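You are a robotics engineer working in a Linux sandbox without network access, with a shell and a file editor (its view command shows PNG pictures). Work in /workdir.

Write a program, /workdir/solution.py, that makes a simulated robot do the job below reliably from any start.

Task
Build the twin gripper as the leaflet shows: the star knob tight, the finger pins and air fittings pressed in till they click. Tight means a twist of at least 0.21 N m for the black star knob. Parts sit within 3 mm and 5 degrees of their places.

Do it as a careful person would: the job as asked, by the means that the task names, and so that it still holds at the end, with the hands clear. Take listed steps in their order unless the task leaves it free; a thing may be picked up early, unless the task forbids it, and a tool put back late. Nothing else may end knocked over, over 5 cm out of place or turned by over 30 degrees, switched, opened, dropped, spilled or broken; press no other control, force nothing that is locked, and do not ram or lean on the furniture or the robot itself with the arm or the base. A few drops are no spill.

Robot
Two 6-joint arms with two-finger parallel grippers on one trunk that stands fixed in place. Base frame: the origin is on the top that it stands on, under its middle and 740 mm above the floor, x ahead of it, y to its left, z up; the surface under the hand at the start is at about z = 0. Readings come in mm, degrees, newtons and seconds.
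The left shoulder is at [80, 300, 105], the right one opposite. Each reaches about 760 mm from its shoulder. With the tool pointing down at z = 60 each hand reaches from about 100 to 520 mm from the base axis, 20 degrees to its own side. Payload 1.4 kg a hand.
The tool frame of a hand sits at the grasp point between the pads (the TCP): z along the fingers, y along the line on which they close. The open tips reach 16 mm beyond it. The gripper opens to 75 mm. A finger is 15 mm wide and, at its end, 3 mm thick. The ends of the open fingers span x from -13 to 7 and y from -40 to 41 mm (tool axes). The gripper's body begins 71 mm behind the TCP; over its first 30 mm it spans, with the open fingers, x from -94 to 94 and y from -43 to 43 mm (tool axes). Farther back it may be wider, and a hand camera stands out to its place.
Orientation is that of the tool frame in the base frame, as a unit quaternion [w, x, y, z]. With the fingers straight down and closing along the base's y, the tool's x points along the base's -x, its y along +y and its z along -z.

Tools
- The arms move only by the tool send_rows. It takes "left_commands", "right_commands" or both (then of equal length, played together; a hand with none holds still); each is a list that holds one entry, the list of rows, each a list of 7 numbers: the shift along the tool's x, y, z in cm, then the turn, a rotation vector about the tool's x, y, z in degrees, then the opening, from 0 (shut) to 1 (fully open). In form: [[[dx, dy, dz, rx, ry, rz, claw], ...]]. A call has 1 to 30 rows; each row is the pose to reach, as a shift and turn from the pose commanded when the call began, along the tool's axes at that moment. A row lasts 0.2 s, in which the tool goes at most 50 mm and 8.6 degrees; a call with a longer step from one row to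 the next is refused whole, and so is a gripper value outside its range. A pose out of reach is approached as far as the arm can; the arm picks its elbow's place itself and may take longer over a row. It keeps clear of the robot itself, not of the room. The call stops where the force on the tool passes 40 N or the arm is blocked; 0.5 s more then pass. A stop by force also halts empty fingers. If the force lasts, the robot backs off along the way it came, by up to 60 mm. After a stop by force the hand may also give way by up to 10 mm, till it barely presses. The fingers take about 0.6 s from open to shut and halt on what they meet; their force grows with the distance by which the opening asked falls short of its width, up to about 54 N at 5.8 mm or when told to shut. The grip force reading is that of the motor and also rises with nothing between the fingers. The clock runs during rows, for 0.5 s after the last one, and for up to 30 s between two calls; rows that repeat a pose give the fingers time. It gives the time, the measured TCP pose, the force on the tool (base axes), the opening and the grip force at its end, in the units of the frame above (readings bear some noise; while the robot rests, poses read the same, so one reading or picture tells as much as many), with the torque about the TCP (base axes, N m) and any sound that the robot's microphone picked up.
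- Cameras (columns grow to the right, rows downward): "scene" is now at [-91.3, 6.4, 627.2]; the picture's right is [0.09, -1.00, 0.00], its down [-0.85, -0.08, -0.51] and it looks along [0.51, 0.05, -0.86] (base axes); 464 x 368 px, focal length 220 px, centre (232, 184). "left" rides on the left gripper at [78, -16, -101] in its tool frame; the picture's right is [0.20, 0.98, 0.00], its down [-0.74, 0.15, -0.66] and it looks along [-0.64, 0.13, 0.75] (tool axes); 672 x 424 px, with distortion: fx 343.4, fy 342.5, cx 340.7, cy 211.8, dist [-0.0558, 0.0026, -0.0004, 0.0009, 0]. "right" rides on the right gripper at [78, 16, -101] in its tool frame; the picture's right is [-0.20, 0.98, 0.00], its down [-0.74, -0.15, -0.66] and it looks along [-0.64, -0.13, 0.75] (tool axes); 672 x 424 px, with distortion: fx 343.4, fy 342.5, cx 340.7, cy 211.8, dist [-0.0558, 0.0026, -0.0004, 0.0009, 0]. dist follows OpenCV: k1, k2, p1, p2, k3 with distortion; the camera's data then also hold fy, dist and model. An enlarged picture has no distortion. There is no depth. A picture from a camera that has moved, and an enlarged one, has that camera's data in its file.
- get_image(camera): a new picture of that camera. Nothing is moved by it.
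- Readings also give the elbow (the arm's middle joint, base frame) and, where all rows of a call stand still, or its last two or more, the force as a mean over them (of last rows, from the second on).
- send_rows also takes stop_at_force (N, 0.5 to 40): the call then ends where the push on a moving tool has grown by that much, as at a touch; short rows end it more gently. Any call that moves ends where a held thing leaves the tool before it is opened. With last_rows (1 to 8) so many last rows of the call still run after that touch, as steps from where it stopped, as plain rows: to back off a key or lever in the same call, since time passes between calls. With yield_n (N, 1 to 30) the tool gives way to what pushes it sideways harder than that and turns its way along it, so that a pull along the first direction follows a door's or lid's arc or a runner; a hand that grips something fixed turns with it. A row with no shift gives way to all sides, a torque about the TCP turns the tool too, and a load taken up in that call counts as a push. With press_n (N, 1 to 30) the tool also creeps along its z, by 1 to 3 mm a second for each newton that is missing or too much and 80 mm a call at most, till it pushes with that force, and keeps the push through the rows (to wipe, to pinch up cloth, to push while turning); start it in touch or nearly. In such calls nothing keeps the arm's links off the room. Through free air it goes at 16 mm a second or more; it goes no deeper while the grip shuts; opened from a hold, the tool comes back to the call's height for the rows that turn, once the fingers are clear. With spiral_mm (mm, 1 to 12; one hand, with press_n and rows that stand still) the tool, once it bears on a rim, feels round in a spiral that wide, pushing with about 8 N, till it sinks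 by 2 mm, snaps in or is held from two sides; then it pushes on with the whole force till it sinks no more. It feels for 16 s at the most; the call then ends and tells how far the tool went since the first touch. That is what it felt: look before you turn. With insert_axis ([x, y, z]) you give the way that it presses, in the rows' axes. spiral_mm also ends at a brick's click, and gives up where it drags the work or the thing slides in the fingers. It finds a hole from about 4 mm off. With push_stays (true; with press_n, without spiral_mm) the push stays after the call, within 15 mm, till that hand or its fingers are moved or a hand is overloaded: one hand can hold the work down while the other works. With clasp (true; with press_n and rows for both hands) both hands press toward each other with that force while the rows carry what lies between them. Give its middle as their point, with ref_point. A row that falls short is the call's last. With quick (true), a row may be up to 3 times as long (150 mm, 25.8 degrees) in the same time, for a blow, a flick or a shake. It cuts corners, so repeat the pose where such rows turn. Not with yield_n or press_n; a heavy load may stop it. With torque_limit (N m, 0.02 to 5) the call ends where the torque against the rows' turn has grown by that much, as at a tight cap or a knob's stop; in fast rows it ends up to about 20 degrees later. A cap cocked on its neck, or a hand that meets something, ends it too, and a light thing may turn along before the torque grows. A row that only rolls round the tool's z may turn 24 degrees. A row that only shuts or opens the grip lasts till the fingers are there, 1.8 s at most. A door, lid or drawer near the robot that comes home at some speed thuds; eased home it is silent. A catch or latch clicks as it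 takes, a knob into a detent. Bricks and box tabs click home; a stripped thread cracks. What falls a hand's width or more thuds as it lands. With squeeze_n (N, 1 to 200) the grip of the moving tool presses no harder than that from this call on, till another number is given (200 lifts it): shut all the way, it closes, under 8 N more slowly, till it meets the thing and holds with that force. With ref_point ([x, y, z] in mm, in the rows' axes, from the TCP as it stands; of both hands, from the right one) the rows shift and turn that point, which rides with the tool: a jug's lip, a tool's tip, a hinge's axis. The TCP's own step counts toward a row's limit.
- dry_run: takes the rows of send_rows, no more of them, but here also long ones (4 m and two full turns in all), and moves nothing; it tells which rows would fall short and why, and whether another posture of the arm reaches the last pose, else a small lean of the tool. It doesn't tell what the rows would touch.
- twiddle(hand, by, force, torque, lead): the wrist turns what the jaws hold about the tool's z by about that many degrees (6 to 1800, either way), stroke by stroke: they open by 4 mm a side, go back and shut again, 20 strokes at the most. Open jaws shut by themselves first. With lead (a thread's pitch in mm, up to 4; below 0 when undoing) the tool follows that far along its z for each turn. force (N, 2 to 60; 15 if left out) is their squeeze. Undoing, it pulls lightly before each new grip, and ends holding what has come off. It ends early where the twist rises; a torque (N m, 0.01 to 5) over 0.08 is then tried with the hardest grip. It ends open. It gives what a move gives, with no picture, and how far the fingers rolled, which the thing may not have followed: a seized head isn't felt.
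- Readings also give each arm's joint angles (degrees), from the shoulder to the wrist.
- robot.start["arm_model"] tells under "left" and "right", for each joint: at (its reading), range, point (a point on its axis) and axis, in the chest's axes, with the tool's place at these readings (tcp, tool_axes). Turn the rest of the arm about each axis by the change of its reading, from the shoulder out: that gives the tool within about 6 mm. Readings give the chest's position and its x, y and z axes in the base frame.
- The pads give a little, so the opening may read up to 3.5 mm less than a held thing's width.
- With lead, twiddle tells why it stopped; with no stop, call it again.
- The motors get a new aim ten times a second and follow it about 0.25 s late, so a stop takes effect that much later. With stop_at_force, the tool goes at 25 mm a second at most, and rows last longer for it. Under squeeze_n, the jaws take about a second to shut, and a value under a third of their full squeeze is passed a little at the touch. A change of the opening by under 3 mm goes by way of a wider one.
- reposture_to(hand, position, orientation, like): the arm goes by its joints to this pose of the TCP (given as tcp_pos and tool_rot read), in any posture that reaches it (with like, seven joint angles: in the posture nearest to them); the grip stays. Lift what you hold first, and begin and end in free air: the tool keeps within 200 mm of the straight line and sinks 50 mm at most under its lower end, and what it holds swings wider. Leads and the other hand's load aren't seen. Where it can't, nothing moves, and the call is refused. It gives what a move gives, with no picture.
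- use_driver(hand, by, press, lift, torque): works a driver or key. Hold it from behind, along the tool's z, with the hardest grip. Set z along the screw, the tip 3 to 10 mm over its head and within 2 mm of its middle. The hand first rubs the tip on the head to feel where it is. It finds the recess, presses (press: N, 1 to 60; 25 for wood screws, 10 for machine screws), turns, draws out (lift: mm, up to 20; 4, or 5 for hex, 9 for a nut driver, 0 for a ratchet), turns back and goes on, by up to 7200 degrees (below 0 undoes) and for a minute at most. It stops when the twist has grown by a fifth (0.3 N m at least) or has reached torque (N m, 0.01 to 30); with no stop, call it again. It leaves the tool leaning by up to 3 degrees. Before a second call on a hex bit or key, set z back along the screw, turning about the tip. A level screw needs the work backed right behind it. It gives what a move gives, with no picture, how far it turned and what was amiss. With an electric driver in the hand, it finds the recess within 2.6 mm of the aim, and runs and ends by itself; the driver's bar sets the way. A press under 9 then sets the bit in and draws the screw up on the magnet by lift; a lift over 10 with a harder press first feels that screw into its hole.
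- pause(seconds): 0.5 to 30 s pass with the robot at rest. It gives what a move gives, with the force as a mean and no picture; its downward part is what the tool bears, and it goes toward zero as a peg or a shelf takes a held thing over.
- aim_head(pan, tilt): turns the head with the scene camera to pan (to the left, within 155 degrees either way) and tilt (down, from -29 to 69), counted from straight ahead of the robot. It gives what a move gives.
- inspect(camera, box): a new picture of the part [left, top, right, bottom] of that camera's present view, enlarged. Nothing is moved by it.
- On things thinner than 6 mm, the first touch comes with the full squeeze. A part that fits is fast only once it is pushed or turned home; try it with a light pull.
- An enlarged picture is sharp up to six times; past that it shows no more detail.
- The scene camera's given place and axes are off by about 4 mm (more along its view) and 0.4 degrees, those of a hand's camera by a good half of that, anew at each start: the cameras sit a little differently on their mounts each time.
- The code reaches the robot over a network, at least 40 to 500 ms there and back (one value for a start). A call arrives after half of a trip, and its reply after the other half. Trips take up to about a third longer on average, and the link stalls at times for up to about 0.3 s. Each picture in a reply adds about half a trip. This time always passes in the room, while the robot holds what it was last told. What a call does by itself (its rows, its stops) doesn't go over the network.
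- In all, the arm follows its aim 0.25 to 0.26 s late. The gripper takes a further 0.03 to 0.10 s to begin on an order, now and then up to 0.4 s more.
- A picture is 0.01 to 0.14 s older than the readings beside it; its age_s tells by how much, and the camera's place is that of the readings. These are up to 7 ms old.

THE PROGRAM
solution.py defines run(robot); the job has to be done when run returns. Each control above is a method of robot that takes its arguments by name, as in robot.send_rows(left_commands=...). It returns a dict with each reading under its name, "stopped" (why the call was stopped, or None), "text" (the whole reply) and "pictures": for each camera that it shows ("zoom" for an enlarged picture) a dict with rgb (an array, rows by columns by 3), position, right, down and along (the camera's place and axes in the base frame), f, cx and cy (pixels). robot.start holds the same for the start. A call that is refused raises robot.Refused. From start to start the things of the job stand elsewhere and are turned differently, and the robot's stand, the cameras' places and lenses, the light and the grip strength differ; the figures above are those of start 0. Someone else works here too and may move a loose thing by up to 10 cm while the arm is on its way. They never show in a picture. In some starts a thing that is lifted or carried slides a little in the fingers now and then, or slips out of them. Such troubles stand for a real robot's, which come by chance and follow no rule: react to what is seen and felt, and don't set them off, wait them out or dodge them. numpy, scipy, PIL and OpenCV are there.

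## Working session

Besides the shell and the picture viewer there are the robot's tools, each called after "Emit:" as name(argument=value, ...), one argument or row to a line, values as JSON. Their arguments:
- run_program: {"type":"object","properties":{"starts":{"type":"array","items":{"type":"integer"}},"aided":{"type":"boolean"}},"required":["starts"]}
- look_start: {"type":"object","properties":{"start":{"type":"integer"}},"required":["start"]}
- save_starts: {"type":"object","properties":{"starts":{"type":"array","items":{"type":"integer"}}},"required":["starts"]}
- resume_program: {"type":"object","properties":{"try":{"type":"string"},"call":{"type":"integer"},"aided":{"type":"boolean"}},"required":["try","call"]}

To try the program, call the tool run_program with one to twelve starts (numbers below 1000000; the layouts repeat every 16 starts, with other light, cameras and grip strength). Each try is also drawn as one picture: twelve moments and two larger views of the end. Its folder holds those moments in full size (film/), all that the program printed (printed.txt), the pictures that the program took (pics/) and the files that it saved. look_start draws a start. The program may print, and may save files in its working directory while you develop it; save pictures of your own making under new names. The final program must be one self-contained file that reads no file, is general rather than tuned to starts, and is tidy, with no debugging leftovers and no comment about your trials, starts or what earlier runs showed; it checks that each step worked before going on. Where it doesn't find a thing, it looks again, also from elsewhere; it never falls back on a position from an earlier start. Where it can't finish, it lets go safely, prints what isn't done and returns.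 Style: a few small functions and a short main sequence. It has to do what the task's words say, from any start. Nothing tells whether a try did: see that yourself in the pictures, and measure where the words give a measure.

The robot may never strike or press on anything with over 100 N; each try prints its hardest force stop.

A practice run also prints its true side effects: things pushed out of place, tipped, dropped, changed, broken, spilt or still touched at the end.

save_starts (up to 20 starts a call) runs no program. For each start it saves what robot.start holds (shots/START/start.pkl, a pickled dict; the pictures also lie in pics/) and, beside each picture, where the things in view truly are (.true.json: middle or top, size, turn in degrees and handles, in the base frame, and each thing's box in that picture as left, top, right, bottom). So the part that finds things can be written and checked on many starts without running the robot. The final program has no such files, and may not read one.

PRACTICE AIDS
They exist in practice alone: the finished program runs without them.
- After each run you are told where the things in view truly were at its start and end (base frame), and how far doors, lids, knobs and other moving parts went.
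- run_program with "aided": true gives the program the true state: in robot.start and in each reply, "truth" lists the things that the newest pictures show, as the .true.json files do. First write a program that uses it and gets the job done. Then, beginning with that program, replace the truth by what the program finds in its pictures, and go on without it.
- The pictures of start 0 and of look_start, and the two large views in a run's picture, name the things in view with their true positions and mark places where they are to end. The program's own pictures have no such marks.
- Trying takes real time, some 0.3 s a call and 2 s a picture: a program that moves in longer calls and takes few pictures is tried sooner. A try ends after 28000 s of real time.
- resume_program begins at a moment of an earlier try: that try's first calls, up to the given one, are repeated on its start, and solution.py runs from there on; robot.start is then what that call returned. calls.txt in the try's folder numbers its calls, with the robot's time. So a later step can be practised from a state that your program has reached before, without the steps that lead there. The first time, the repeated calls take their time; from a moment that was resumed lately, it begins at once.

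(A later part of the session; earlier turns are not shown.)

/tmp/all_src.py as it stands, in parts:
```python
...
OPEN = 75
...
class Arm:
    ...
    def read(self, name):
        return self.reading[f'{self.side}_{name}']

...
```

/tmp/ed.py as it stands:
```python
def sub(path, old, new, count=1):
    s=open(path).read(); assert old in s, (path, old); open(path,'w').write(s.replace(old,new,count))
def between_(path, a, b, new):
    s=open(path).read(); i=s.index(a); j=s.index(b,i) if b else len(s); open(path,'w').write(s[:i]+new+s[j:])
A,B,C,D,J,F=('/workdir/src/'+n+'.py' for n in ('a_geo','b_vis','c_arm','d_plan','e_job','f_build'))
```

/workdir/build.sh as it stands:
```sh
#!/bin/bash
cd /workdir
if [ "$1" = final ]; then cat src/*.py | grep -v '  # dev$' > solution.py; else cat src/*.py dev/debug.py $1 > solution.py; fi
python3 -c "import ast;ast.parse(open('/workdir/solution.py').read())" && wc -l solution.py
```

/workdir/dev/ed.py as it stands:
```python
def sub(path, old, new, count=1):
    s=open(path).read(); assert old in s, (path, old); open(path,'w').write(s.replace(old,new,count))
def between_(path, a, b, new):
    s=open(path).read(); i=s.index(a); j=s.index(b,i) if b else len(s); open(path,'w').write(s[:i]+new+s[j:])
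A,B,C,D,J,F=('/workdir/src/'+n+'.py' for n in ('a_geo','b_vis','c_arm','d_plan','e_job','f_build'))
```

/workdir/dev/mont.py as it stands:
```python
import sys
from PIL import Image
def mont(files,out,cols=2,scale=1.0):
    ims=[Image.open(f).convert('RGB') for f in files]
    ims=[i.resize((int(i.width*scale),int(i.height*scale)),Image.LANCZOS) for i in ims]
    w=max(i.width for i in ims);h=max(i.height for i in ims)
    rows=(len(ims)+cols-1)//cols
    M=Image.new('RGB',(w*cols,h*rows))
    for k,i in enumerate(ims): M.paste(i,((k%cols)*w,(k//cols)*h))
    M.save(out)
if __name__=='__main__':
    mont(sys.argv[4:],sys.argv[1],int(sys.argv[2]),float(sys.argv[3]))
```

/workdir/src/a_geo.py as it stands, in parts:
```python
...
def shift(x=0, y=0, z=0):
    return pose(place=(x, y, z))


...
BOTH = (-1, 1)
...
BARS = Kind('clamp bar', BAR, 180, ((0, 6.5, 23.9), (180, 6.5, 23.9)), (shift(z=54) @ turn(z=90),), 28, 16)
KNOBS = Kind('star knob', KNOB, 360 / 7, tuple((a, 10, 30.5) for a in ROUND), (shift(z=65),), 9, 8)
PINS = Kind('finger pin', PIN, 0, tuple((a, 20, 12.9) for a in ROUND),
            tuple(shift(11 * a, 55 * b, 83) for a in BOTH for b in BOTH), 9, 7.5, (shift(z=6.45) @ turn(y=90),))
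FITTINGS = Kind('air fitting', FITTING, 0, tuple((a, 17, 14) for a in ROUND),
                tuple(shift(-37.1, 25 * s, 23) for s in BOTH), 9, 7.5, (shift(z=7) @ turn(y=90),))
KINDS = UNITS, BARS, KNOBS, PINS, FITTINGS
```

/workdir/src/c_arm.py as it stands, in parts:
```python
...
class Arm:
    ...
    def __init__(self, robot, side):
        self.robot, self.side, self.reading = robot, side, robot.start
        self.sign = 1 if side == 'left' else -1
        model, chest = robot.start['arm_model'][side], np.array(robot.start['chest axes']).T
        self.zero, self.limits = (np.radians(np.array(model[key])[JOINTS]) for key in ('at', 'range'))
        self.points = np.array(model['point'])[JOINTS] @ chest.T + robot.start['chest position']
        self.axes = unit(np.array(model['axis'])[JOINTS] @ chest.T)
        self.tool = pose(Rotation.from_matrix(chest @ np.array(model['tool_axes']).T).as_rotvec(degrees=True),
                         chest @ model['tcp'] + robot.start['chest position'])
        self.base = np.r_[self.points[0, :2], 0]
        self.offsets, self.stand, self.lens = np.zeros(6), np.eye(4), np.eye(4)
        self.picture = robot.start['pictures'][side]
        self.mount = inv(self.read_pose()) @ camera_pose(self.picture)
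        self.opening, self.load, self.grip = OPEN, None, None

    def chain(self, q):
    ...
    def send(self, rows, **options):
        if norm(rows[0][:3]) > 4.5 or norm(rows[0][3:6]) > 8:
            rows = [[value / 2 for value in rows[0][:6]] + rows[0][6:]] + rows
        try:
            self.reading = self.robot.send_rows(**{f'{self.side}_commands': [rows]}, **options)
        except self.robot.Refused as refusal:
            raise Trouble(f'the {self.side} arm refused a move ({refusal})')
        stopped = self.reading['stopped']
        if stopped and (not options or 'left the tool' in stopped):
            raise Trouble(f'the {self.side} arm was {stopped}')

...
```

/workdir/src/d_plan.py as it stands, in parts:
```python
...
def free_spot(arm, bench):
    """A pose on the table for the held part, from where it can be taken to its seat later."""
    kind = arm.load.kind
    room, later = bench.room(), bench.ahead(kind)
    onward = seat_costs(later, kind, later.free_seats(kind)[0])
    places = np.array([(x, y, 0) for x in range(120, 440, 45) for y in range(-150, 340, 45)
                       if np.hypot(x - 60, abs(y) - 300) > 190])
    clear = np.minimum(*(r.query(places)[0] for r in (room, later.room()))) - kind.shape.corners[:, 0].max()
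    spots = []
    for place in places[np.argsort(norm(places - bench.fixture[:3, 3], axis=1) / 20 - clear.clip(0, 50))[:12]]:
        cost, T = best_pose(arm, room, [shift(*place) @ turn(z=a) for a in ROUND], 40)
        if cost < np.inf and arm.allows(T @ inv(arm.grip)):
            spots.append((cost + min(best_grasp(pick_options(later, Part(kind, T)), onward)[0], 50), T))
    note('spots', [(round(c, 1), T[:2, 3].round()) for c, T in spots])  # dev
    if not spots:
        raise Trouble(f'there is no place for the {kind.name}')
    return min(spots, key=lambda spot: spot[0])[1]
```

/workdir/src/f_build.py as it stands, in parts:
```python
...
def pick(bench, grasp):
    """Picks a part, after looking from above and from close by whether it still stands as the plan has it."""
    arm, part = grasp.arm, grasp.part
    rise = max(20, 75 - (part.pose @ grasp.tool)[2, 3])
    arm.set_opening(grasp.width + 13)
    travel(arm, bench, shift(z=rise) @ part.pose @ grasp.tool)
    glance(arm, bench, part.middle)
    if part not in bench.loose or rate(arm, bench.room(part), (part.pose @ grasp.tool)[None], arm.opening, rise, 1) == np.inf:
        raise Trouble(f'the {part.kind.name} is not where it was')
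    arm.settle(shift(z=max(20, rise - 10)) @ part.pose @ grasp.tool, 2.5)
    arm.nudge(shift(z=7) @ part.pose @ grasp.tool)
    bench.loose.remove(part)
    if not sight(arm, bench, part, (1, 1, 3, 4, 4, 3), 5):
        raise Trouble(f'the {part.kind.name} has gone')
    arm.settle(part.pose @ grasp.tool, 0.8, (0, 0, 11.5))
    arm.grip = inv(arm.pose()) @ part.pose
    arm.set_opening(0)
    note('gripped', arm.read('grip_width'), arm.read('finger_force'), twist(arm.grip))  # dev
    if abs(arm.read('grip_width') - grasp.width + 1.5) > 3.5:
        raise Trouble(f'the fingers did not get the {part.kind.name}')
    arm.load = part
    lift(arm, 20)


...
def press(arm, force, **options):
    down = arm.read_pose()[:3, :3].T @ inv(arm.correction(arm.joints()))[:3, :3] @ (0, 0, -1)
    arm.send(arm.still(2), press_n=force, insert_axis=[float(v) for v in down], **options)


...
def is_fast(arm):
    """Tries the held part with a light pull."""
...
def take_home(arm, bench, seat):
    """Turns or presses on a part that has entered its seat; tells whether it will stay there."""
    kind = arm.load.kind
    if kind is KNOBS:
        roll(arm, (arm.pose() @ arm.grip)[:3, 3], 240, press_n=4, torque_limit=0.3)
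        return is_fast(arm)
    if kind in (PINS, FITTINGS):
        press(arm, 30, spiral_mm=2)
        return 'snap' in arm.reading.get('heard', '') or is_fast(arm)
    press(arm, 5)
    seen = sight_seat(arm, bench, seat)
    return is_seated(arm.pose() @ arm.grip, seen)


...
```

```bash
cd /workdir && python3 - <<'E'
exec(open('/workdir/dev/ed.py').read())
sub(A,"(shift(z=65),), 9, 8)","(shift(z=65),), 9.5, 8.5)")
sub(A,"for b in BOTH), 9, 7.5,","for b in BOTH), 10, 8.8,")
sub(A,"for s in BOTH), 9, 7.5,","for s in BOTH), 10, 8.8,")
sub(C,"        self.opening, self.load, self.grip = OPEN, None, None\n","        self.opening, self.load, self.grip, self.clicked = OPEN, None, None, False\n")
sub(C,"        stopped = self.reading['stopped']\n","        self.clicked |= 'snap' in self.reading.get('heard', '')\n        stopped = self.reading['stopped']\n")
sub(F,"""        press(arm, 30, spiral_mm=2)
        return 'snap' in arm.reading.get('heard', '') or is_fast(arm)
""","""        if not arm.clicked:
            press(arm, 30, spiral_mm=2)
        return arm.clicked or is_fast(arm)
""")
sub(F,"    arm.load = part\n","    arm.load, arm.clicked = part, False\n")
sub(D,"(round(c, 1), T[:2, 3].round())","'%.1f %.0f,%.0f' % (c, *T[:2, 3])")
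E
./build.sh; python3 dev/mont.py /tmp/a.png 2 1 runs/023_start32/v02[2-5]*.jpg; ls runs/023_start32/v02*
```

```text
1444 solution.py
runs/023_start32/v020_glance.jpg
runs/023_start32/v021_sight.jpg
runs/023_start32/v022_glance.jpg
runs/023_start32/v023_sight.jpg
runs/023_start32/v024_glance.jpg
runs/023_start32/v025_sight.jpg
runs/023_start32/v026_glance.jpg
runs/023_start32/v027_sight.jpg
runs/023_start32/v028_glance.jpg
runs/023_start32/v029_sight.jpg
```

Emit:
run_program(
  starts=[33,34,35,36,37,38,39,41,42,43,44,45],
)

```text
start 33: the program ran to its end; ended at 1323 s after 659 calls; force stops 0; side effects: none; picture: runs/024_start33/film.png
truly, at the start (base frame, mm): blue gripper unit middle [262.0, 345.0, 25.0], turned 170.0 degrees; blue gripper unit middle [324.0, 212.0, 25.0], turned 152.0 degrees; red clamp bar middle [332.0, 530.0, 6.0], turned -74.0 degrees; orange finger pin middle [240.0, -47.0, 19.0], turned -144.0 degrees; black star knob middle [233.0, 288.0, 10.0], turned -167.0 degrees; green lens middle [270.0, -325.0, 19.0], turned -90.0 degrees; red lamp unit middle [275.0, -410.0, 19.0], turned -90.0 degrees; leaflet middle [503.0, 111.0, 133.0], turned -91.0 degrees; yellow lamp unit middle [185.0, -240.0, 19.0], turned -90.0 degrees; white top cap middle [175.0, -325.0, 9.0], turned -90.0 degrees; leaflet middle [499.0, -530.0, 133.0], turned -90.0 degrees
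truly, at the end (base frame, mm): blue gripper unit middle [230.0, 121.0, 67.0], turned 90.0 degrees; blue gripper unit middle [230.0, 219.0, 67.0], turned -90.0 degrees; red clamp bar middle [231.0, 170.0, 59.0], turned 89.0 degrees; orange finger pin middle [218.0, 225.0, 102.0], turned 50.0 degrees; orange finger pin middle [218.0, 116.0, 102.0], turned 167.0 degrees; orange finger pin middle [241.0, 116.0, 102.0], turned 107.0 degrees; orange finger pin middle [240.0, 225.0, 102.0], turned -168.0 degrees; black star knob middle [230.0, 170.0, 75.0], turned 167.0 degrees; brass air fitting middle [221.0, 45.0, 15.0], turned 138.0 degrees; red lamp unit middle [275.0, -410.0, 19.0], turned -90.0 degrees; black terminal base middle [180.0, -410.0, 15.0], turned -90.0 degrees; green lens middle [270.0, -325.0, 19.0], turned -90.0 degrees; white top cap middle [175.0, -325.0, 9.0], turned -90.0 degrees; yellow lamp unit middle [185.0, -240.0, 19.0], turned -90.0 degrees; leaflet middle [499.0, -530.0, 133.0], turned -90.0 degrees; scrap tray middle [185.0, 730.0, 14.0], turned -90.0 degrees
Trouble: the left arm was stopped in row 1 (left hand): the held thing left the tool; the commanded pose is now the measured one.
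Trouble: the gripper unit is not where it was.
Trouble: the air fitting has gone.
Trouble: the air fitting has gone.
Trouble: the air fitting has gone.
Trouble: the air fitting has gone.
Trouble: the air fitting has gone.
Trouble: the air fitting has gone.
Trouble: the air fitting has gone.
Trouble: the air fitting has gone.
Not done: 1 x air fitting

start 34: the program ran to its end; ended at 1245 s after 622 calls; force stops 0; side effects: tg air0 is still touched; picture: runs/024_start34/film.png
truly, at the start (base frame, mm): blue gripper unit middle [396.0, 69.0, 25.0], turned -156.0 degrees; red clamp bar middle [256.0, 237.0, 6.0], turned -72.0 degrees; orange finger pin middle [283.0, -316.0, 19.0], turned 18.0 degrees; black star knob middle [210.0, 158.0, 10.0], turned 177.0 degrees; brass air fitting middle [380.0, -140.0, 15.0], turned 175.0 degrees; green lens middle [320.0, -425.0, 19.0], turned -90.0 degrees; yellow lamp unit middle [235.0, -340.0, 19.0], turned -90.0 degrees; red lamp unit middle [325.0, -510.0, 19.0], turned -90.0 degrees; black terminal base middle [230.0, -510.0, 15.0], turned -90.0 degrees; leaflet middle [561.0, -41.0, 133.0], turned -97.0 degrees; leaflet middle [549.0, -630.0, 133.0], turned -90.0 degrees; scrap tray middle [235.0, 630.0, 14.0], turned -90.0 degrees
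truly, at the end (base frame, mm): blue gripper unit middle [280.0, 119.0, 67.0], turned -89.0 degrees; blue gripper unit middle [280.0, 21.0, 67.0], turned 90.0 degrees; red clamp bar middle [280.0, 70.0, 59.0], turned -92.0 degrees; black star knob middle [280.0, 70.0, 75.0], turned -72.0 degrees; brass air fitting middle [369.0, -148.0, 343.0], turned 107.0 degrees; leaflet middle [561.0, -41.0, 133.0], turned -97.0 degrees; yellow lamp unit middle [235.0, -340.0, 19.0], turned -90.0 degrees; leaflet middle [449.0, 790.0, 133.0], turned -90.0 degrees; green lens middle [320.0, -425.0, 19.0], turned -90.0 degrees
Trouble: the right arm was stopped in row 7 (right hand): the held thing left the tool; the commanded pose is now the measured one.
Trouble: there is no place for the air fitting.
Trouble: there is no place for the air fitting.
Trouble: there is no place for the air fitting.
Trouble: there is no place for the air fitting.
Trouble: there is no place for the air fitting.
Trouble: there is no place for the air fitting.
Trouble: there is no place for the air fitting.
Not done: 1 x air fitting
Trouble: there is no place for the air fitting.
Trouble: there is no place for the air fitting.
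Trouble: there is no place for the air fitting.
Trouble: there is no place for the air fitting.
Trouble: there is no place for the air fitting.
Trouble: there is no place for the air fitting.
Trouble: there is no place for the air fitting.
Trouble: there is no place for the air fitting.

start 35: the program ran to its end; ended at 1102 s after 507 calls; force stops 0; side effects: none; picture: runs/024_start35/film.png
truly, at the start (base frame, mm): blue gripper unit middle [261.0, 222.0, 25.0], turned -159.0 degrees; blue gripper unit middle [422.0, -29.0, 25.0], turned -6.0 degrees; red clamp bar middle [404.0, 201.0, 6.0], turned -151.0 degrees; orange finger pin middle [260.0, -66.0, 19.0], turned -121.0 degrees; orange finger pin middle [214.0, 85.0, 19.0], turned -31.0 degrees; orange finger pin middle [191.0, -275.0, 19.0], turned -64.0 degrees; orange finger pin middle [336.0, -30.0, 19.0], turned -115.0 degrees; black star knob middle [162.0, 48.0, 10.0], turned -63.0 degrees; brass air fitting middle [147.0, 107.0, 15.0], turned -72.0 degrees; brass air fitting middle [260.0, -260.0, 15.0], turned -156.0 degrees; yellow lamp unit middle [235.0, -390.0, 19.0], turned -90.0 degrees; green lens middle [320.0, -475.0, 19.0], turned -90.0 degrees; leaflet middle [576.0, 91.0, 133.0], turned -87.0 degrees; black terminal base middle [230.0, -560.0, 15.0], turned -90.0 degrees; scrap tray middle [235.0, 580.0, 14.0], turned -90.0 degrees; leaflet middle [549.0, -680.0, 133.0], turned -90.0 degrees
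truly, at the end (base frame, mm): blue gripper unit middle [280.0, -29.0, 67.0], turned 90.0 degrees; blue gripper unit middle [280.0, 69.0, 67.0], turned -90.0 degrees; red clamp bar middle [280.0, 21.0, 59.0], turned 87.0 degrees; orange finger pin middle [291.0, -35.0, 102.0], turned -147.0 degrees; orange finger pin middle [269.0, -35.0, 102.0], turned -99.0 degrees; orange finger pin middle [291.0, 74.0, 102.0], turned -136.0 degrees; orange finger pin middle [345.0, -10.0, 7.0], turned -21.0 degrees; black star knob middle [280.0, 20.0, 75.0], turned -5.0 degrees; brass air fitting middle [147.0, 107.0, 15.0], turned -72.0 degrees; brass air fitting middle [260.0, -260.0, 15.0], turned -156.0 degrees; yellow lamp unit middle [235.0, -390.0, 19.0], turned -90.0 degrees; white top cap middle [225.0, -475.0, 9.0], turned -90.0 degrees; green lens middle [320.0, -475.0, 19.0], turned -90.0 degrees; black terminal base middle [230.0, -560.0, 15.0], turned -90.0 degrees; red lamp unit middle [325.0, -560.0, 19.0], turned -90.0 degrees; scrap tray middle [235.0, 580.0, 14.0], turned -90.0 degrees
Trouble: the right hand is held back.
Trouble: the right hand is held back.
Trouble: the finger pin has gone.
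Trouble: the finger pin cannot be reached.
Trouble: the finger pin cannot be reached.
Trouble: the finger pin cannot be reached.
Trouble: the finger pin cannot be reached.
Trouble: the finger pin cannot be reached.
Not done: 1 x finger pin, 2 x air fitting

start 36: the program ran to its end; ended at 1077 s after 625 calls; force stops 0; side effects: none; picture: runs/024_start36/film.png
truly, at the start (base frame, mm): blue gripper unit middle [302.0, 74.0, 25.0], turned -105.0 degrees; blue gripper unit middle [274.0, 149.0, 25.0], turned 132.0 degrees; red clamp bar middle [403.0, -105.0, 6.0], turned -26.0 degrees; black star knob middle [98.0, 33.0, 10.0], turned 26.0 degrees; leaflet middle [573.0, -102.0, 133.0], turned -85.0 degrees; green lens middle [320.0, -525.0, 19.0], turned -90.0 degrees; scrap tray middle [235.0, 530.0, 14.0], turned -90.0 degrees; white top cap middle [225.0, -525.0, 9.0], turned -90.0 degrees; red lamp unit middle [325.0, -610.0, 19.0], turned -90.0 degrees; black terminal base middle [230.0, -610.0, 15.0], turned -90.0 degrees; leaflet middle [449.0, 690.0, 133.0], turned -90.0 degrees
truly, at the end (base frame, mm): blue gripper unit middle [280.0, -79.0, 67.0], turned 91.0 degrees; blue gripper unit middle [280.0, 19.0, 67.0], turned -90.0 degrees; red clamp bar middle [279.0, -30.0, 59.0], turned 89.0 degrees; orange finger pin middle [268.0, 25.0, 102.0], turned 1.0 degrees; orange finger pin middle [291.0, 24.0, 102.0], turned 15.0 degrees; orange finger pin middle [268.0, -85.0, 102.0], turned -152.0 degrees; black star knob middle [280.0, -30.0, 75.0], turned -179.0 degrees; brass air fitting middle [243.0, -55.0, 37.0], turned 143.0 degrees; brass air fitting middle [243.0, -5.0, 37.0], turned -99.0 degrees; yellow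 lamp unit middle [235.0, -440.0, 19.0], turned -90.0 degrees; scrap tray middle [235.0, 530.0, 14.0], turned -90.0 degrees; white top cap middle [225.0, -525.0, 9.0], turned -90.0 degrees; green lens middle [320.0, -525.0, 19.0], turned -90.0 degrees; black terminal base middle [230.0, -610.0, 15.0], turned -90.0 degrees; red lamp unit middle [325.0, -610.0, 19.0], turned -90.0 degrees; leaflet middle [449.0, 690.0, 133.0], turned -90.0 degrees
Trouble: the star knob was not seen on the stud.
Trouble: the star knob was not seen on the stud.
Trouble: the star knob was not seen on the stud.
Trouble: the star knob was not seen on the stud.
The twin gripper is built.

start 37: the program ran to its end; ended at 742 s after 321 calls; force stops 0; side effects: none; picture: runs/024_start37/film.png
truly, at the start (base frame, mm): blue gripper unit middle [246.0, 184.0, 25.0], turned 168.0 degrees; blue gripper unit middle [226.0, 355.0, 25.0], turned -122.0 degrees; red clamp bar middle [364.0, 195.0, 6.0], turned 67.0 degrees; orange finger pin middle [146.0, -118.0, 19.0], turned 89.0 degrees; orange finger pin middle [167.0, 66.0, 19.0], turned -92.0 degrees; orange finger pin middle [448.0, -158.0, 19.0], turned -40.0 degrees; orange finger pin middle [379.0, -108.0, 19.0], turned 80.0 degrees; black star knob middle [61.0, 142.0, 10.0], turned -153.0 degrees; brass air fitting middle [433.0, 99.0, 15.0], turned -39.0 degrees; green lens middle [320.0, -425.0, 19.0], turned -90.0 degrees; yellow lamp unit middle [235.0, -340.0, 19.0], turned -90.0 degrees; leaflet middle [568.0, 140.0, 133.0], turned -90.0 degrees; red lamp unit middle [325.0, -510.0, 19.0], turned -90.0 degrees; black terminal base middle [230.0, -510.0, 15.0], turned -90.0 degrees; leaflet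 middle [549.0, -630.0, 133.0], turned -90.0 degrees; scrap tray middle [235.0, 630.0, 14.0], turned -90.0 degrees
truly, at the end (base frame, mm): blue gripper unit middle [280.0, 119.0, 67.0], turned -90.0 degrees; blue gripper unit middle [280.0, 20.0, 67.0], turned 90.0 degrees; red clamp bar middle [364.0, 195.0, 6.0], turned 67.0 degrees; orange finger pin middle [146.0, -118.0, 19.0], turned 89.0 degrees; orange finger pin middle [167.0, 66.0, 19.0], turned -92.0 degrees; orange finger pin middle [448.0, -158.0, 19.0], turned -40.0 degrees; orange finger pin middle [379.0, -108.0, 19.0], turned 80.0 degrees; black star knob middle [61.0, 142.0, 10.0], turned -153.0 degrees; brass air fitting middle [433.0, 99.0, 15.0], turned -39.0 degrees; brass air fitting middle [418.0, 13.0, 15.0], turned 67.0 degrees; white top cap middle [225.0, -425.0, 9.0], turned -90.0 degrees; green lens middle [320.0, -425.0, 19.0], turned -90.0 degrees; black terminal base middle [230.0, -510.0, 15.0], turned -90.0 degrees; yellow lamp unit middle [235.0, -340.0, 19.0], turned -90.0 degrees; red lamp unit middle [325.0, -510.0, 19.0], turned -90.0 degrees; leaflet middle [549.0, -630.0, 133.0], turned -90.0 degrees
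Trouble: the left hand is held back.
Trouble: the left hand is held back.
Trouble: the left hand is held back.
Trouble: the left hand is held back.
Trouble: the left hand is held back.
Trouble: the left hand is held back.
Trouble: the left hand is held back.
Trouble: the left hand is held back.
Not done: 1 x clamp bar, 1 x star knob, 4 x finger pin, 2 x air fitting, tightening the star knob

start 38: the program ran to its end; ended at 1240 s after 579 calls; force stops 0; side effects: none; picture: runs/024_start38/film.png
truly, at the start (base frame, mm): blue gripper unit middle [392.0, 9.0, 25.0], turned -147.0 degrees; blue gripper unit middle [156.0, -7.0, 25.0], turned -166.0 degrees; red clamp bar middle [313.0, 217.0, 6.0], turned -170.0 degrees; orange finger pin middle [401.0, 90.0, 19.0], turned 75.0 degrees; black star knob middle [417.0, 239.0, 10.0], turned -177.0 degrees; green lens middle [320.0, -425.0, 19.0], turned -90.0 degrees; yellow lamp unit middle [235.0, -340.0, 19.0], turned -90.0 degrees; red lamp unit middle [325.0, -510.0, 19.0], turned -90.0 degrees; black terminal base middle [230.0, -510.0, 15.0], turned -90.0 degrees; leaflet middle [570.0, 33.0, 133.0], turned -94.0 degrees; leaflet middle [549.0, -630.0, 133.0], turned -90.0 degrees; scrap tray middle [235.0, 630.0, 14.0], turned -90.0 degrees
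truly, at the end (base frame, mm): blue gripper unit middle [280.0, 21.0, 67.0], turned 90.0 degrees; blue gripper unit middle [280.0, 119.0, 67.0], turned -90.0 degrees; red clamp bar middle [281.0, 70.0, 59.0], turned 88.0 degrees; orange finger pin middle [269.0, 15.0, 102.0], turned 133.0 degrees; orange finger pin middle [184.0, 90.0, 7.0], turned 59.0 degrees; orange finger pin middle [291.0, 15.0, 102.0], turned 23.0 degrees; orange finger pin middle [269.0, 125.0, 102.0], turned 68.0 degrees; black star knob middle [280.0, 70.0, 75.0], turned 179.0 degrees; brass air fitting middle [243.0, 45.0, 37.0], turned -118.0 degrees; brass air fitting middle [243.0, 95.0, 37.0], turned -111.0 degrees; white top cap middle [225.0, -425.0, 9.0], turned -90.0 degrees; green lens middle [320.0, -425.0, 19.0], turned -90.0 degrees; black terminal base middle [230.0, -510.0, 15.0], turned -90.0 degrees; yellow lamp unit middle [235.0, -340.0, 19.0], turned -90.0 degrees; red lamp unit middle [325.0, -510.0, 19.0], turned -90.0 degrees; leaflet middle [549.0, -630.0, 133.0], turned -90.0 degrees
Trouble: the clamp bar is not where it was.
Trouble: the clamp bar is not where it was.
The twin gripper is built.

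start 39: the program ran to its end; ended at 1130 s after 656 calls; force stops 0; side effects: none; picture: runs/024_start39/film.png
truly, at the start (base frame, mm): blue gripper unit middle [378.0, 201.0, 25.0], turned -158.0 degrees; blue gripper unit middle [157.0, -109.0, 25.0], turned 93.0 degrees; red clamp bar middle [103.0, 113.0, 6.0], turned 1.0 degrees; orange finger pin middle [397.0, -155.0, 19.0], turned 170.0 degrees; orange finger pin middle [382.0, -117.0, 19.0], turned 115.0 degrees; black star knob middle [44.0, -81.0, 10.0], turned -18.0 degrees; scrap tray middle [235.0, 430.0, 14.0], turned -90.0 degrees; leaflet middle [526.0, -94.0, 133.0], turned -89.0 degrees; leaflet middle [449.0, 590.0, 133.0], turned -90.0 degrees; yellow lamp unit middle [235.0, -540.0, 19.0], turned -90.0 degrees; green lens middle [320.0, -625.0, 19.0], turned -90.0 degrees; white top cap middle [225.0, -625.0, 9.0], turned -90.0 degrees; red lamp unit middle [325.0, -710.0, 19.0], turned -90.0 degrees
truly, at the end (base frame, mm): blue gripper unit middle [280.0, -179.0, 67.0], turned 91.0 degrees; blue gripper unit middle [280.0, -81.0, 67.0], turned -90.0 degrees; red clamp bar middle [279.0, -130.0, 59.0], turned 89.0 degrees; orange finger pin middle [270.0, -74.0, 102.0], turned -177.0 degrees; orange finger pin middle [291.0, -185.0, 102.0], turned 86.0 degrees; orange finger pin middle [291.0, -75.0, 102.0], turned 143.0 degrees; orange finger pin middle [269.0, -185.0, 102.0], turned 39.0 degrees; black star knob middle [280.0, -130.0, 75.0], turned 159.0 degrees; brass air fitting middle [243.0, -105.0, 39.0], turned -126.0 degrees; brass air fitting middle [243.0, -155.0, 37.0], turned -14.0 degrees; scrap tray middle [235.0, 430.0, 14.0], turned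 -90.0 degrees; yellow lamp unit middle [235.0, -540.0, 19.0], turned -90.0 degrees; leaflet middle [449.0, 590.0, 133.0], turned -90.0 degrees; white top cap middle [225.0, -625.0, 9.0], turned -90.0 degrees; green lens middle [320.0, -625.0, 19.0], turned -90.0 degrees; black terminal base middle [230.0, -710.0, 15.0], turned -90.0 degrees
Trouble: the right hand is held back.
Trouble: the left hand is held back.
Trouble: the left hand is held back.
The twin gripper is built.

start 41: the program ran to its end; ended at 1119 s after 602 calls; force stops 0; side effects: none; picture: runs/024_start41/film.png
truly, at the start (base frame, mm): blue gripper unit middle [421.0, 74.0, 25.0], turned -100.0 degrees; blue gripper unit middle [456.0, 323.0, 25.0], turned -72.0 degrees; red clamp bar middle [264.0, 187.0, 6.0], turned -154.0 degrees; orange finger pin middle [344.0, 117.0, 19.0], turned -90.0 degrees; orange finger pin middle [232.0, -75.0, 19.0], turned 150.0 degrees; black star knob middle [265.0, 388.0, 10.0], turned -90.0 degrees; yellow lamp unit middle [235.0, -390.0, 19.0], turned -90.0 degrees; green lens middle [320.0, -475.0, 19.0], turned -90.0 degrees; leaflet middle [585.0, 33.0, 133.0], turned -93.0 degrees; black terminal base middle [230.0, -560.0, 15.0], turned -90.0 degrees; scrap tray middle [235.0, 580.0, 14.0], turned -90.0 degrees; leaflet middle [549.0, -680.0, 133.0], turned -90.0 degrees; leaflet middle [449.0, 740.0, 133.0], turned -90.0 degrees
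truly, at the end (base frame, mm): blue gripper unit middle [280.0, -29.0, 67.0], turned 90.0 degrees; blue gripper unit middle [280.0, 69.0, 67.0], turned -90.0 degrees; red clamp bar middle [280.0, 21.0, 59.0], turned 88.0 degrees; orange finger pin middle [268.0, 76.0, 102.0], turned 64.0 degrees; orange finger pin middle [270.0, -34.0, 102.0], turned -41.0 degrees; black star knob middle [280.0, 20.0, 75.0], turned -117.0 degrees; brass air fitting middle [289.0, -74.0, 15.0], turned -134.0 degrees; yellow lamp unit middle [235.0, -390.0, 19.0], turned -90.0 degrees; green lens middle [320.0, -475.0, 19.0], turned -90.0 degrees; white top cap middle [225.0, -475.0, 9.0], turned -90.0 degrees; black terminal base middle [230.0, -560.0, 15.0], turned -90.0 degrees; scrap tray middle [235.0, 580.0, 14.0], turned -90.0 degrees; red lamp unit middle [325.0, -560.0, 19.0], turned -90.0 degrees; leaflet middle [449.0, 740.0, 133.0], turned -90.0 degrees; leaflet middle [549.0, -680.0, 133.0], turned -90.0 degrees
Trouble: the right hand is held back.
Trouble: the right hand is held back.
Trouble: the air fitting is not where it was.
Trouble: the right hand is held back.
Trouble: the right hand is held back.
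Trouble: the air fitting is not where it was.
Trouble: the right hand is held back.
Trouble: the right hand is held back.
Not done: 2 x air fitting

start 42: the program ran to its end; ended at 1073 s after 556 calls; force stops 0; side effects: none; picture: runs/024_start42/film.png
truly, at the start (base frame, mm): blue gripper unit middle [97.0, 91.0, 25.0], turned 64.0 degrees; blue gripper unit middle [321.0, 469.0, 25.0], turned 123.0 degrees; red clamp bar middle [359.0, 307.0, 6.0], turned 64.0 degrees; orange finger pin middle [464.0, -165.0, 19.0], turned 11.0 degrees; orange finger pin middle [380.0, 201.0, 19.0], turned 19.0 degrees; black star knob middle [456.0, 180.0, 10.0], turned 170.0 degrees; brass air fitting middle [375.0, 165.0, 15.0], turned -63.0 degrees; green lens middle [320.0, -375.0, 19.0], turned -90.0 degrees; yellow lamp unit middle [235.0, -290.0, 19.0], turned -90.0 degrees; red lamp unit middle [325.0, -460.0, 19.0], turned -90.0 degrees; white top cap middle [225.0, -375.0, 9.0], turned -90.0 degrees; leaflet middle [592.0, 61.0, 133.0], turned -90.0 degrees; leaflet middle [549.0, -580.0, 133.0], turned -90.0 degrees; scrap tray middle [235.0, 680.0, 14.0], turned -90.0 degrees
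truly, at the end (base frame, mm): blue gripper unit middle [280.0, 71.0, 67.0], turned 90.0 degrees; blue gripper unit middle [280.0, 169.0, 67.0], turned -90.0 degrees; red clamp bar middle [280.0, 120.0, 59.0], turned -92.0 degrees; orange finger pin middle [291.0, 65.0, 102.0], turned 55.0 degrees; orange finger pin middle [268.0, 66.0, 102.0], turned 61.0 degrees; orange finger pin middle [268.0, 175.0, 102.0], turned -23.0 degrees; orange finger pin middle [291.0, 175.0, 102.0], turned 119.0 degrees; black star knob middle [280.0, 120.0, 75.0], turned -96.0 degrees; brass air fitting middle [243.0, 145.0, 37.0], turned -119.0 degrees; brass air fitting middle [243.0, 95.0, 37.0], turned 98.0 degrees; black terminal base middle [230.0, -460.0, 15.0], turned -90.0 degrees; white top cap middle [225.0, -375.0, 9.0], turned -90.0 degrees; green lens middle [320.0, -375.0, 19.0], turned -90.0 degrees; red lamp unit middle [325.0, -460.0, 19.0], turned -90.0 degrees; yellow lamp unit middle [235.0, -290.0, 19.0], turned -90.0 degrees; scrap tray middle [235.0, 680.0, 14.0], turned -90.0 degrees
Trouble: the left hand is held back.
The twin gripper is built.

start 43: the program ran to its end; ended at 345 s after 177 calls; force stops 0; side effects: none; picture: runs/024_start43/film.png
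truly, at the start (base frame, mm): blue gripper unit middle [126.0, 132.0, 25.0], turned 26.0 degrees; blue gripper unit middle [336.0, 317.0, 25.0], turned -97.0 degrees; red clamp bar middle [175.0, 248.0, 6.0], turned -65.0 degrees; orange finger pin middle [391.0, -165.0, 19.0], turned 173.0 degrees; black star knob middle [268.0, 361.0, 10.0], turned -116.0 degrees; green lens middle [320.0, -325.0, 19.0], turned -90.0 degrees; leaflet middle [561.0, 236.0, 133.0], turned -85.0 degrees; red lamp unit middle [325.0, -410.0, 19.0], turned -90.0 degrees; yellow lamp unit middle [235.0, -240.0, 19.0], turned -90.0 degrees; white top cap middle [225.0, -325.0, 9.0], turned -90.0 degrees; leaflet middle [549.0, -530.0, 133.0], turned -90.0 degrees
truly, at the end (base frame, mm): blue gripper unit middle [280.0, 219.0, 67.0], turned -90.0 degrees; blue gripper unit middle [280.0, 121.0, 67.0], turned 90.0 degrees; red clamp bar middle [175.0, 248.0, 6.0], turned -65.0 degrees; black star knob middle [268.0, 361.0, 10.0], turned -116.0 degrees; black terminal base middle [230.0, -410.0, 15.0], turned -90.0 degrees; red lamp unit middle [325.0, -410.0, 19.0], turned -90.0 degrees; white top cap middle [225.0, -325.0, 9.0], turned -90.0 degrees; green lens middle [320.0, -325.0, 19.0], turned -90.0 degrees; yellow lamp unit middle [235.0, -240.0, 19.0], turned -90.0 degrees; leaflet middle [549.0, -530.0, 133.0], turned -90.0 degrees; scrap tray middle [235.0, 730.0, 14.0], turned -90.0 degrees; leaflet middle [561.0, 236.0, 133.0], turned -85.0 degrees
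Trouble: the left hand is held back.
Trouble: the left hand is held back.
Trouble: the clamp bar cannot be reached.
Trouble: the clamp bar cannot be reached.
Trouble: the clamp bar cannot be reached.
Trouble: the clamp bar cannot be reached.
Trouble: the clamp bar cannot be reached.
Trouble: the clamp bar cannot be reached.
Not done: 1 x clamp bar, 1 x star knob, 4 x finger pin, 2 x air fitting, tightening the star knob

start 44: the program ran to its end; ended at 957 s after 573 calls; force stops 0; side effects: none; picture: runs/024_start44/film.png
truly, at the start (base frame, mm): blue gripper unit middle [371.0, 209.0, 25.0], turned 83.0 degrees; blue gripper unit middle [250.0, 363.0, 25.0], turned 69.0 degrees; red clamp bar middle [124.0, 171.0, 6.0], turned 106.0 degrees; orange finger pin middle [412.0, -197.0, 19.0], turned -123.0 degrees; orange finger pin middle [131.0, -182.0, 19.0], turned -129.0 degrees; orange finger pin middle [421.0, -73.0, 19.0], turned 2.0 degrees; brass air fitting middle [372.0, -139.0, 15.0], turned -156.0 degrees; green lens middle [320.0, -375.0, 19.0], turned -90.0 degrees; yellow lamp unit middle [235.0, -290.0, 19.0], turned -90.0 degrees; red lamp unit middle [325.0, -460.0, 19.0], turned -90.0 degrees; white top cap middle [225.0, -375.0, 9.0], turned -90.0 degrees; leaflet middle [570.0, 137.0, 133.0], turned -87.0 degrees; leaflet middle [549.0, -580.0, 133.0], turned -90.0 degrees; scrap tray middle [235.0, 680.0, 14.0], turned -90.0 degrees
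truly, at the end (base frame, mm): blue gripper unit middle [280.0, 170.0, 67.0], turned -90.0 degrees; blue gripper unit middle [280.0, 71.0, 67.0], turned 90.0 degrees; red clamp bar middle [280.0, 121.0, 59.0], turned 89.0 degrees; orange finger pin middle [291.0, 174.0, 102.0], turned -73.0 degrees; orange finger pin middle [268.0, 175.0, 102.0], turned -45.0 degrees; orange finger pin middle [268.0, 65.0, 102.0], turned 43.0 degrees; black star knob middle [280.0, 120.0, 75.0], turned -105.0 degrees; brass air fitting middle [243.0, 145.0, 37.0], turned -81.0 degrees; brass air fitting middle [243.0, 95.0, 37.0], turned -85.0 degrees; black terminal base middle [230.0, -460.0, 15.0], turned -90.0 degrees; white top cap middle [225.0, -375.0, 9.0], turned -90.0 degrees; green lens middle [320.0, -375.0, 19.0], turned -90.0 degrees; red lamp unit middle [325.0, -460.0, 19.0], turned -90.0 degrees; yellow lamp unit middle [235.0, -290.0, 19.0], turned -90.0 degrees; scrap tray middle [235.0, 680.0, 14.0], turned -90.0 degrees; leaflet middle [549.0, -580.0, 133.0], turned -90.0 degrees
The twin gripper is built.

start 45: the program ran to its end; ended at 1107 s after 639 calls; force stops 0; side effects: none; picture: runs/024_start45/film.png
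truly, at the start (base frame, mm): blue gripper unit middle [309.0, 142.0, 25.0], turned -172.0 degrees; blue gripper unit middle [228.0, 102.0, 25.0], turned 99.0 degrees; red clamp bar middle [200.0, -116.0, 6.0], turned 149.0 degrees; orange finger pin middle [131.0, 1.0, 19.0], turned -175.0 degrees; orange finger pin middle [342.0, 34.0, 19.0], turned -2.0 degrees; orange finger pin middle [447.0, -92.0, 19.0], turned 126.0 degrees; black star knob middle [59.0, 107.0, 10.0], turned 119.0 degrees; brass air fitting middle [242.0, -269.0, 15.0], turned 36.0 degrees; green lens middle [320.0, -525.0, 19.0], turned -90.0 degrees; scrap tray middle [235.0, 530.0, 14.0], turned -90.0 degrees; white top cap middle [225.0, -525.0, 9.0], turned -90.0 degrees; leaflet middle [586.0, 35.0, 133.0], turned -87.0 degrees; red lamp unit middle [325.0, -610.0, 19.0], turned -90.0 degrees; black terminal base middle [230.0, -610.0, 15.0], turned -90.0 degrees; leaflet middle [449.0, 690.0, 133.0], turned -90.0 degrees
truly, at the end (base frame, mm): blue gripper unit middle [280.0, -79.0, 67.0], turned 90.0 degrees; blue gripper unit middle [280.0, 19.0, 67.0], turned -90.0 degrees; red clamp bar middle [281.0, -30.0, 59.0], turned 88.0 degrees; orange finger pin middle [269.0, 25.0, 102.0], turned 95.0 degrees; orange finger pin middle [269.0, -85.0, 102.0], turned 134.0 degrees; orange finger pin middle [291.0, -85.0, 102.0], turned -61.0 degrees; orange finger pin middle [291.0, 24.0, 102.0], turned 146.0 degrees; black star knob middle [280.0, -30.0, 75.0], turned -18.0 degrees; brass air fitting middle [243.0, -5.0, 37.0], turned -53.0 degrees; brass air fitting middle [243.0, -55.0, 37.0], turned -99.0 degrees; yellow lamp unit middle [235.0, -440.0, 19.0], turned -90.0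 degrees; white top cap middle [225.0, -525.0, 9.0], turned -90.0 degrees; scrap tray middle [235.0, 530.0, 14.0], turned -90.0 degrees; green lens middle [320.0, -525.0, 19.0], turned -90.0 degrees; black terminal base middle [230.0, -610.0, 15.0], turned -90.0 degrees; red lamp unit middle [325.0, -610.0, 19.0], turned -90.0 degrees
The twin gripper is built.
```

```bash
cd /workdir; mkdir -p bak/v4; cp src/*.py bak/v4/
cat > dev/tr.sh <<'E'
#!/bin/bash
# tr.sh RUN [n lines before] [max troubles]: context of troubles
grep -v -E " shot | loose | dry " /workdir/runs/$1/notes.txt | grep -m ${3:-2} -B${2:-7} TROUBLE | sed -e 's/; the commanded pose is now the measured one//g' -e 's/  */ /g' -e 's/since the first touch//; s/send_rows //' | cut -c1-170
E
chmod +x dev/tr.sh; for s in 35 37 43 42; do echo == $s; dev/tr.sh 024_start$s 7 2; done
```

```text
== 35
 309 travel left [248.3 432.12 190. ] 1 2.00
 313 PLAN finger pin 2 right (-20, 0) 4.46 [257.42 -63.77 18.13]
 314 travel right [259.2 -67.25 75. ] 1 0.00
 316 settle [ -0.11 1.77 -13.17] [-0.08 0.86 -0.17] 0
 317 settle [ 0.26 -0.15 1.68] [-0.09 0.02 -0.24] [ 0.26 -0.15 1.68]
 319 sight finger pin 0.92 0.98 [-0.34 0.29 -1.34 -0.13 0.48 0.44]
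 319 settle [ 0.57 -0.33 -22.78] [-1.52 -0.25 0.47] 0
 320 TROUBLE the right hand is held back
 321 travel right [ 248.3 -431.72 190. ] 1 -0.04
 339 PLAN finger pin 2 right (-20, 0) 4.07 [255.65 -64.07 18.44]
 339 travel right [257.62 -67.47 75. ] 1 0.00
 341 settle [ 2.66 2.46 -13.26] [-0.57 0.4 -0.4 ] 0
 342 settle [ 1.07 -0.06 0.18] [-0.1 -0.47 -0.05] [ 1.07 -0.06 0.18]
 344 sight finger pin 0.93 0.97 [-0.12 0.28 1.02 -0.1 0.52 0.22]
 344 settle [ 0.3 -1.23 -23.46] [-1.06 -0.15 0.56] 0
 345 TROUBLE the right hand is held back
== 37
 124 travel left [367.97 198.9 75. ] 1 0.00
 127 settle [ -0.32 -1.82 -10.79] [-0.02 -0.17 0.5 ] 0
 128 settle [-1.95 0.98 -0.86] [0.08 0.31 0.45] [-1.95 0.98 -0.86]
 130 sight clamp bar 0.81 0.88 [-0.13 -0.93 0.15 1.85 -0.48 1.33]
 130 settle [ 2.04 1.38 -6.61] [ 0.82 -0.5 0.48] 0
 131 settle [ 2.43 1.51 -5.81] [ 0.99 -0.55 0.16] [ 2.31 1.32 -5.77]
 132 settle [ 2.52 1.32 -5.4 ] [ 0.98 -0.57 -0.09] [ 4.72 2.44 -11.13]
 133 TROUBLE the left hand is held back
--
 150 travel left [368.09 199.55 75. ] 1 0.00
 153 settle [-0.79 -1.31 -8.31] [ 0.08 -0.8 0.26] 0
 154 settle [-1.81 1.1 0.75] [0.12 0.2 0.23] [-1.81 1.1 0.75]
 156 sight clamp bar 0.79 0.89 [-0.1 -0.9 0.17 1.62 -0.59 1.57]
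 156 settle [ 1.72 2.14 -9.03] [ 1.07 -0.28 0.41] 0
 157 settle [ 1.74 1.89 -6.31] [ 0.85 -0.16 0.15] [ 1.71 1.73 -6.28]
 158 settle [ 1.64 2.1 -6.3 ] [ 0.85 -0.16 0.15] [ 3.31 3.66 -12.55]
 159 TROUBLE the left hand is held back
== 43
 123 settle [1.3 0.31 0.43] [-0.08 -0.16 0.17] [1.3 0.31 0.43]
 125 sight clamp bar 0.92 0.87 [-2.14 -1.09 0.5 -0.76 -1.39 0.94]
 125 settle [-0.52 0.21 -6.92] [ 1.91 -1.47 0.84] 0
 126 settle [-4.99 -1.54 -2.07] [-0.16 0.77 1.79] [-4.77 -1.49 -2.07]
 127 settle [-3.6 -1.04 -1.11] [-0.28 0.15 2.07] [-8.25 -2.46 -3.17]
 128 settle [-3.58 -1.56 -0.88] [-0.6 0.08 2.06] [-11.04 -3.69 -3.81]
 129 > {} ["left hand out of reach, approached as far as the arm can: row 1 (row 1: the arm would meet the robot's body; short by 4.0 mm and 2.0 degrees)"] F [4.9, -0.8, 
 129 TROUBLE the left hand is held back
--
 151 settle [-1.24 -0.61 -6.94] [ 1.69 -1.09 0.74] 0
 152 settle [-4.68 -1.15 -0.76] [-0.06 0.61 1.98] [-4.48 -1.12 -0.76]
 153 settle [-2.41 -0.06 -0.2 ] [-0.32 -0.09 2.5 ] [-6.81 -1.1 -0.94]
 154 settle [-2.7 -0.56 -0.1 ] [-0.33 -0.07 2.24] [-8.97 -1.57 -0.99]
 155 settle [-2.72 -0.54 -0.09] [-0.33 -0.06 2.24] [-11.08 -1.94 -1.05]
 156 settle [-2.72 -0.54 -0.09] [-0.33 -0.06 2.24] [-13.2 -2.31 -1.11]
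 157 settle [-2.72 -0.54 -0.09] [-0.33 -0.06 2.24] [-15.31 -2.67 -1.17]
 158 TROUBLE the left hand is held back
== 42
 307 sight finger pin 0.73 0.98 [-0.05 0.05 -0.03 0.37 -0.57 0.58]
 307 settle [-1.44 0.68 -8.31] [ 0.43 0.49 -0.1 ] 0
 308 settle [-2.89 2.45 -4.04] [ 0.85 0.78 -0.05] [-2.74 2.29 -4.02]
 309 settle [-1.58 3.38 -1.8 ] [0.84 0.66 0.29] [-4.19 5.49 -5.8 ]
 310 settle [-2.65 2.56 -0.04] [ 0.33 0.36 -0. ] [-6.77 7.99 -5.83]
 311 settle [-1.9 3.23 2.57] [0.54 0.49 0.02] [-8.06 10.61 -3.24]
 312 settle [-1.18 2.09 2.38] [0.3 0.35 0.35] [-9.17 12.63 -0.85]
 313 TROUBLE the left hand is held back
```

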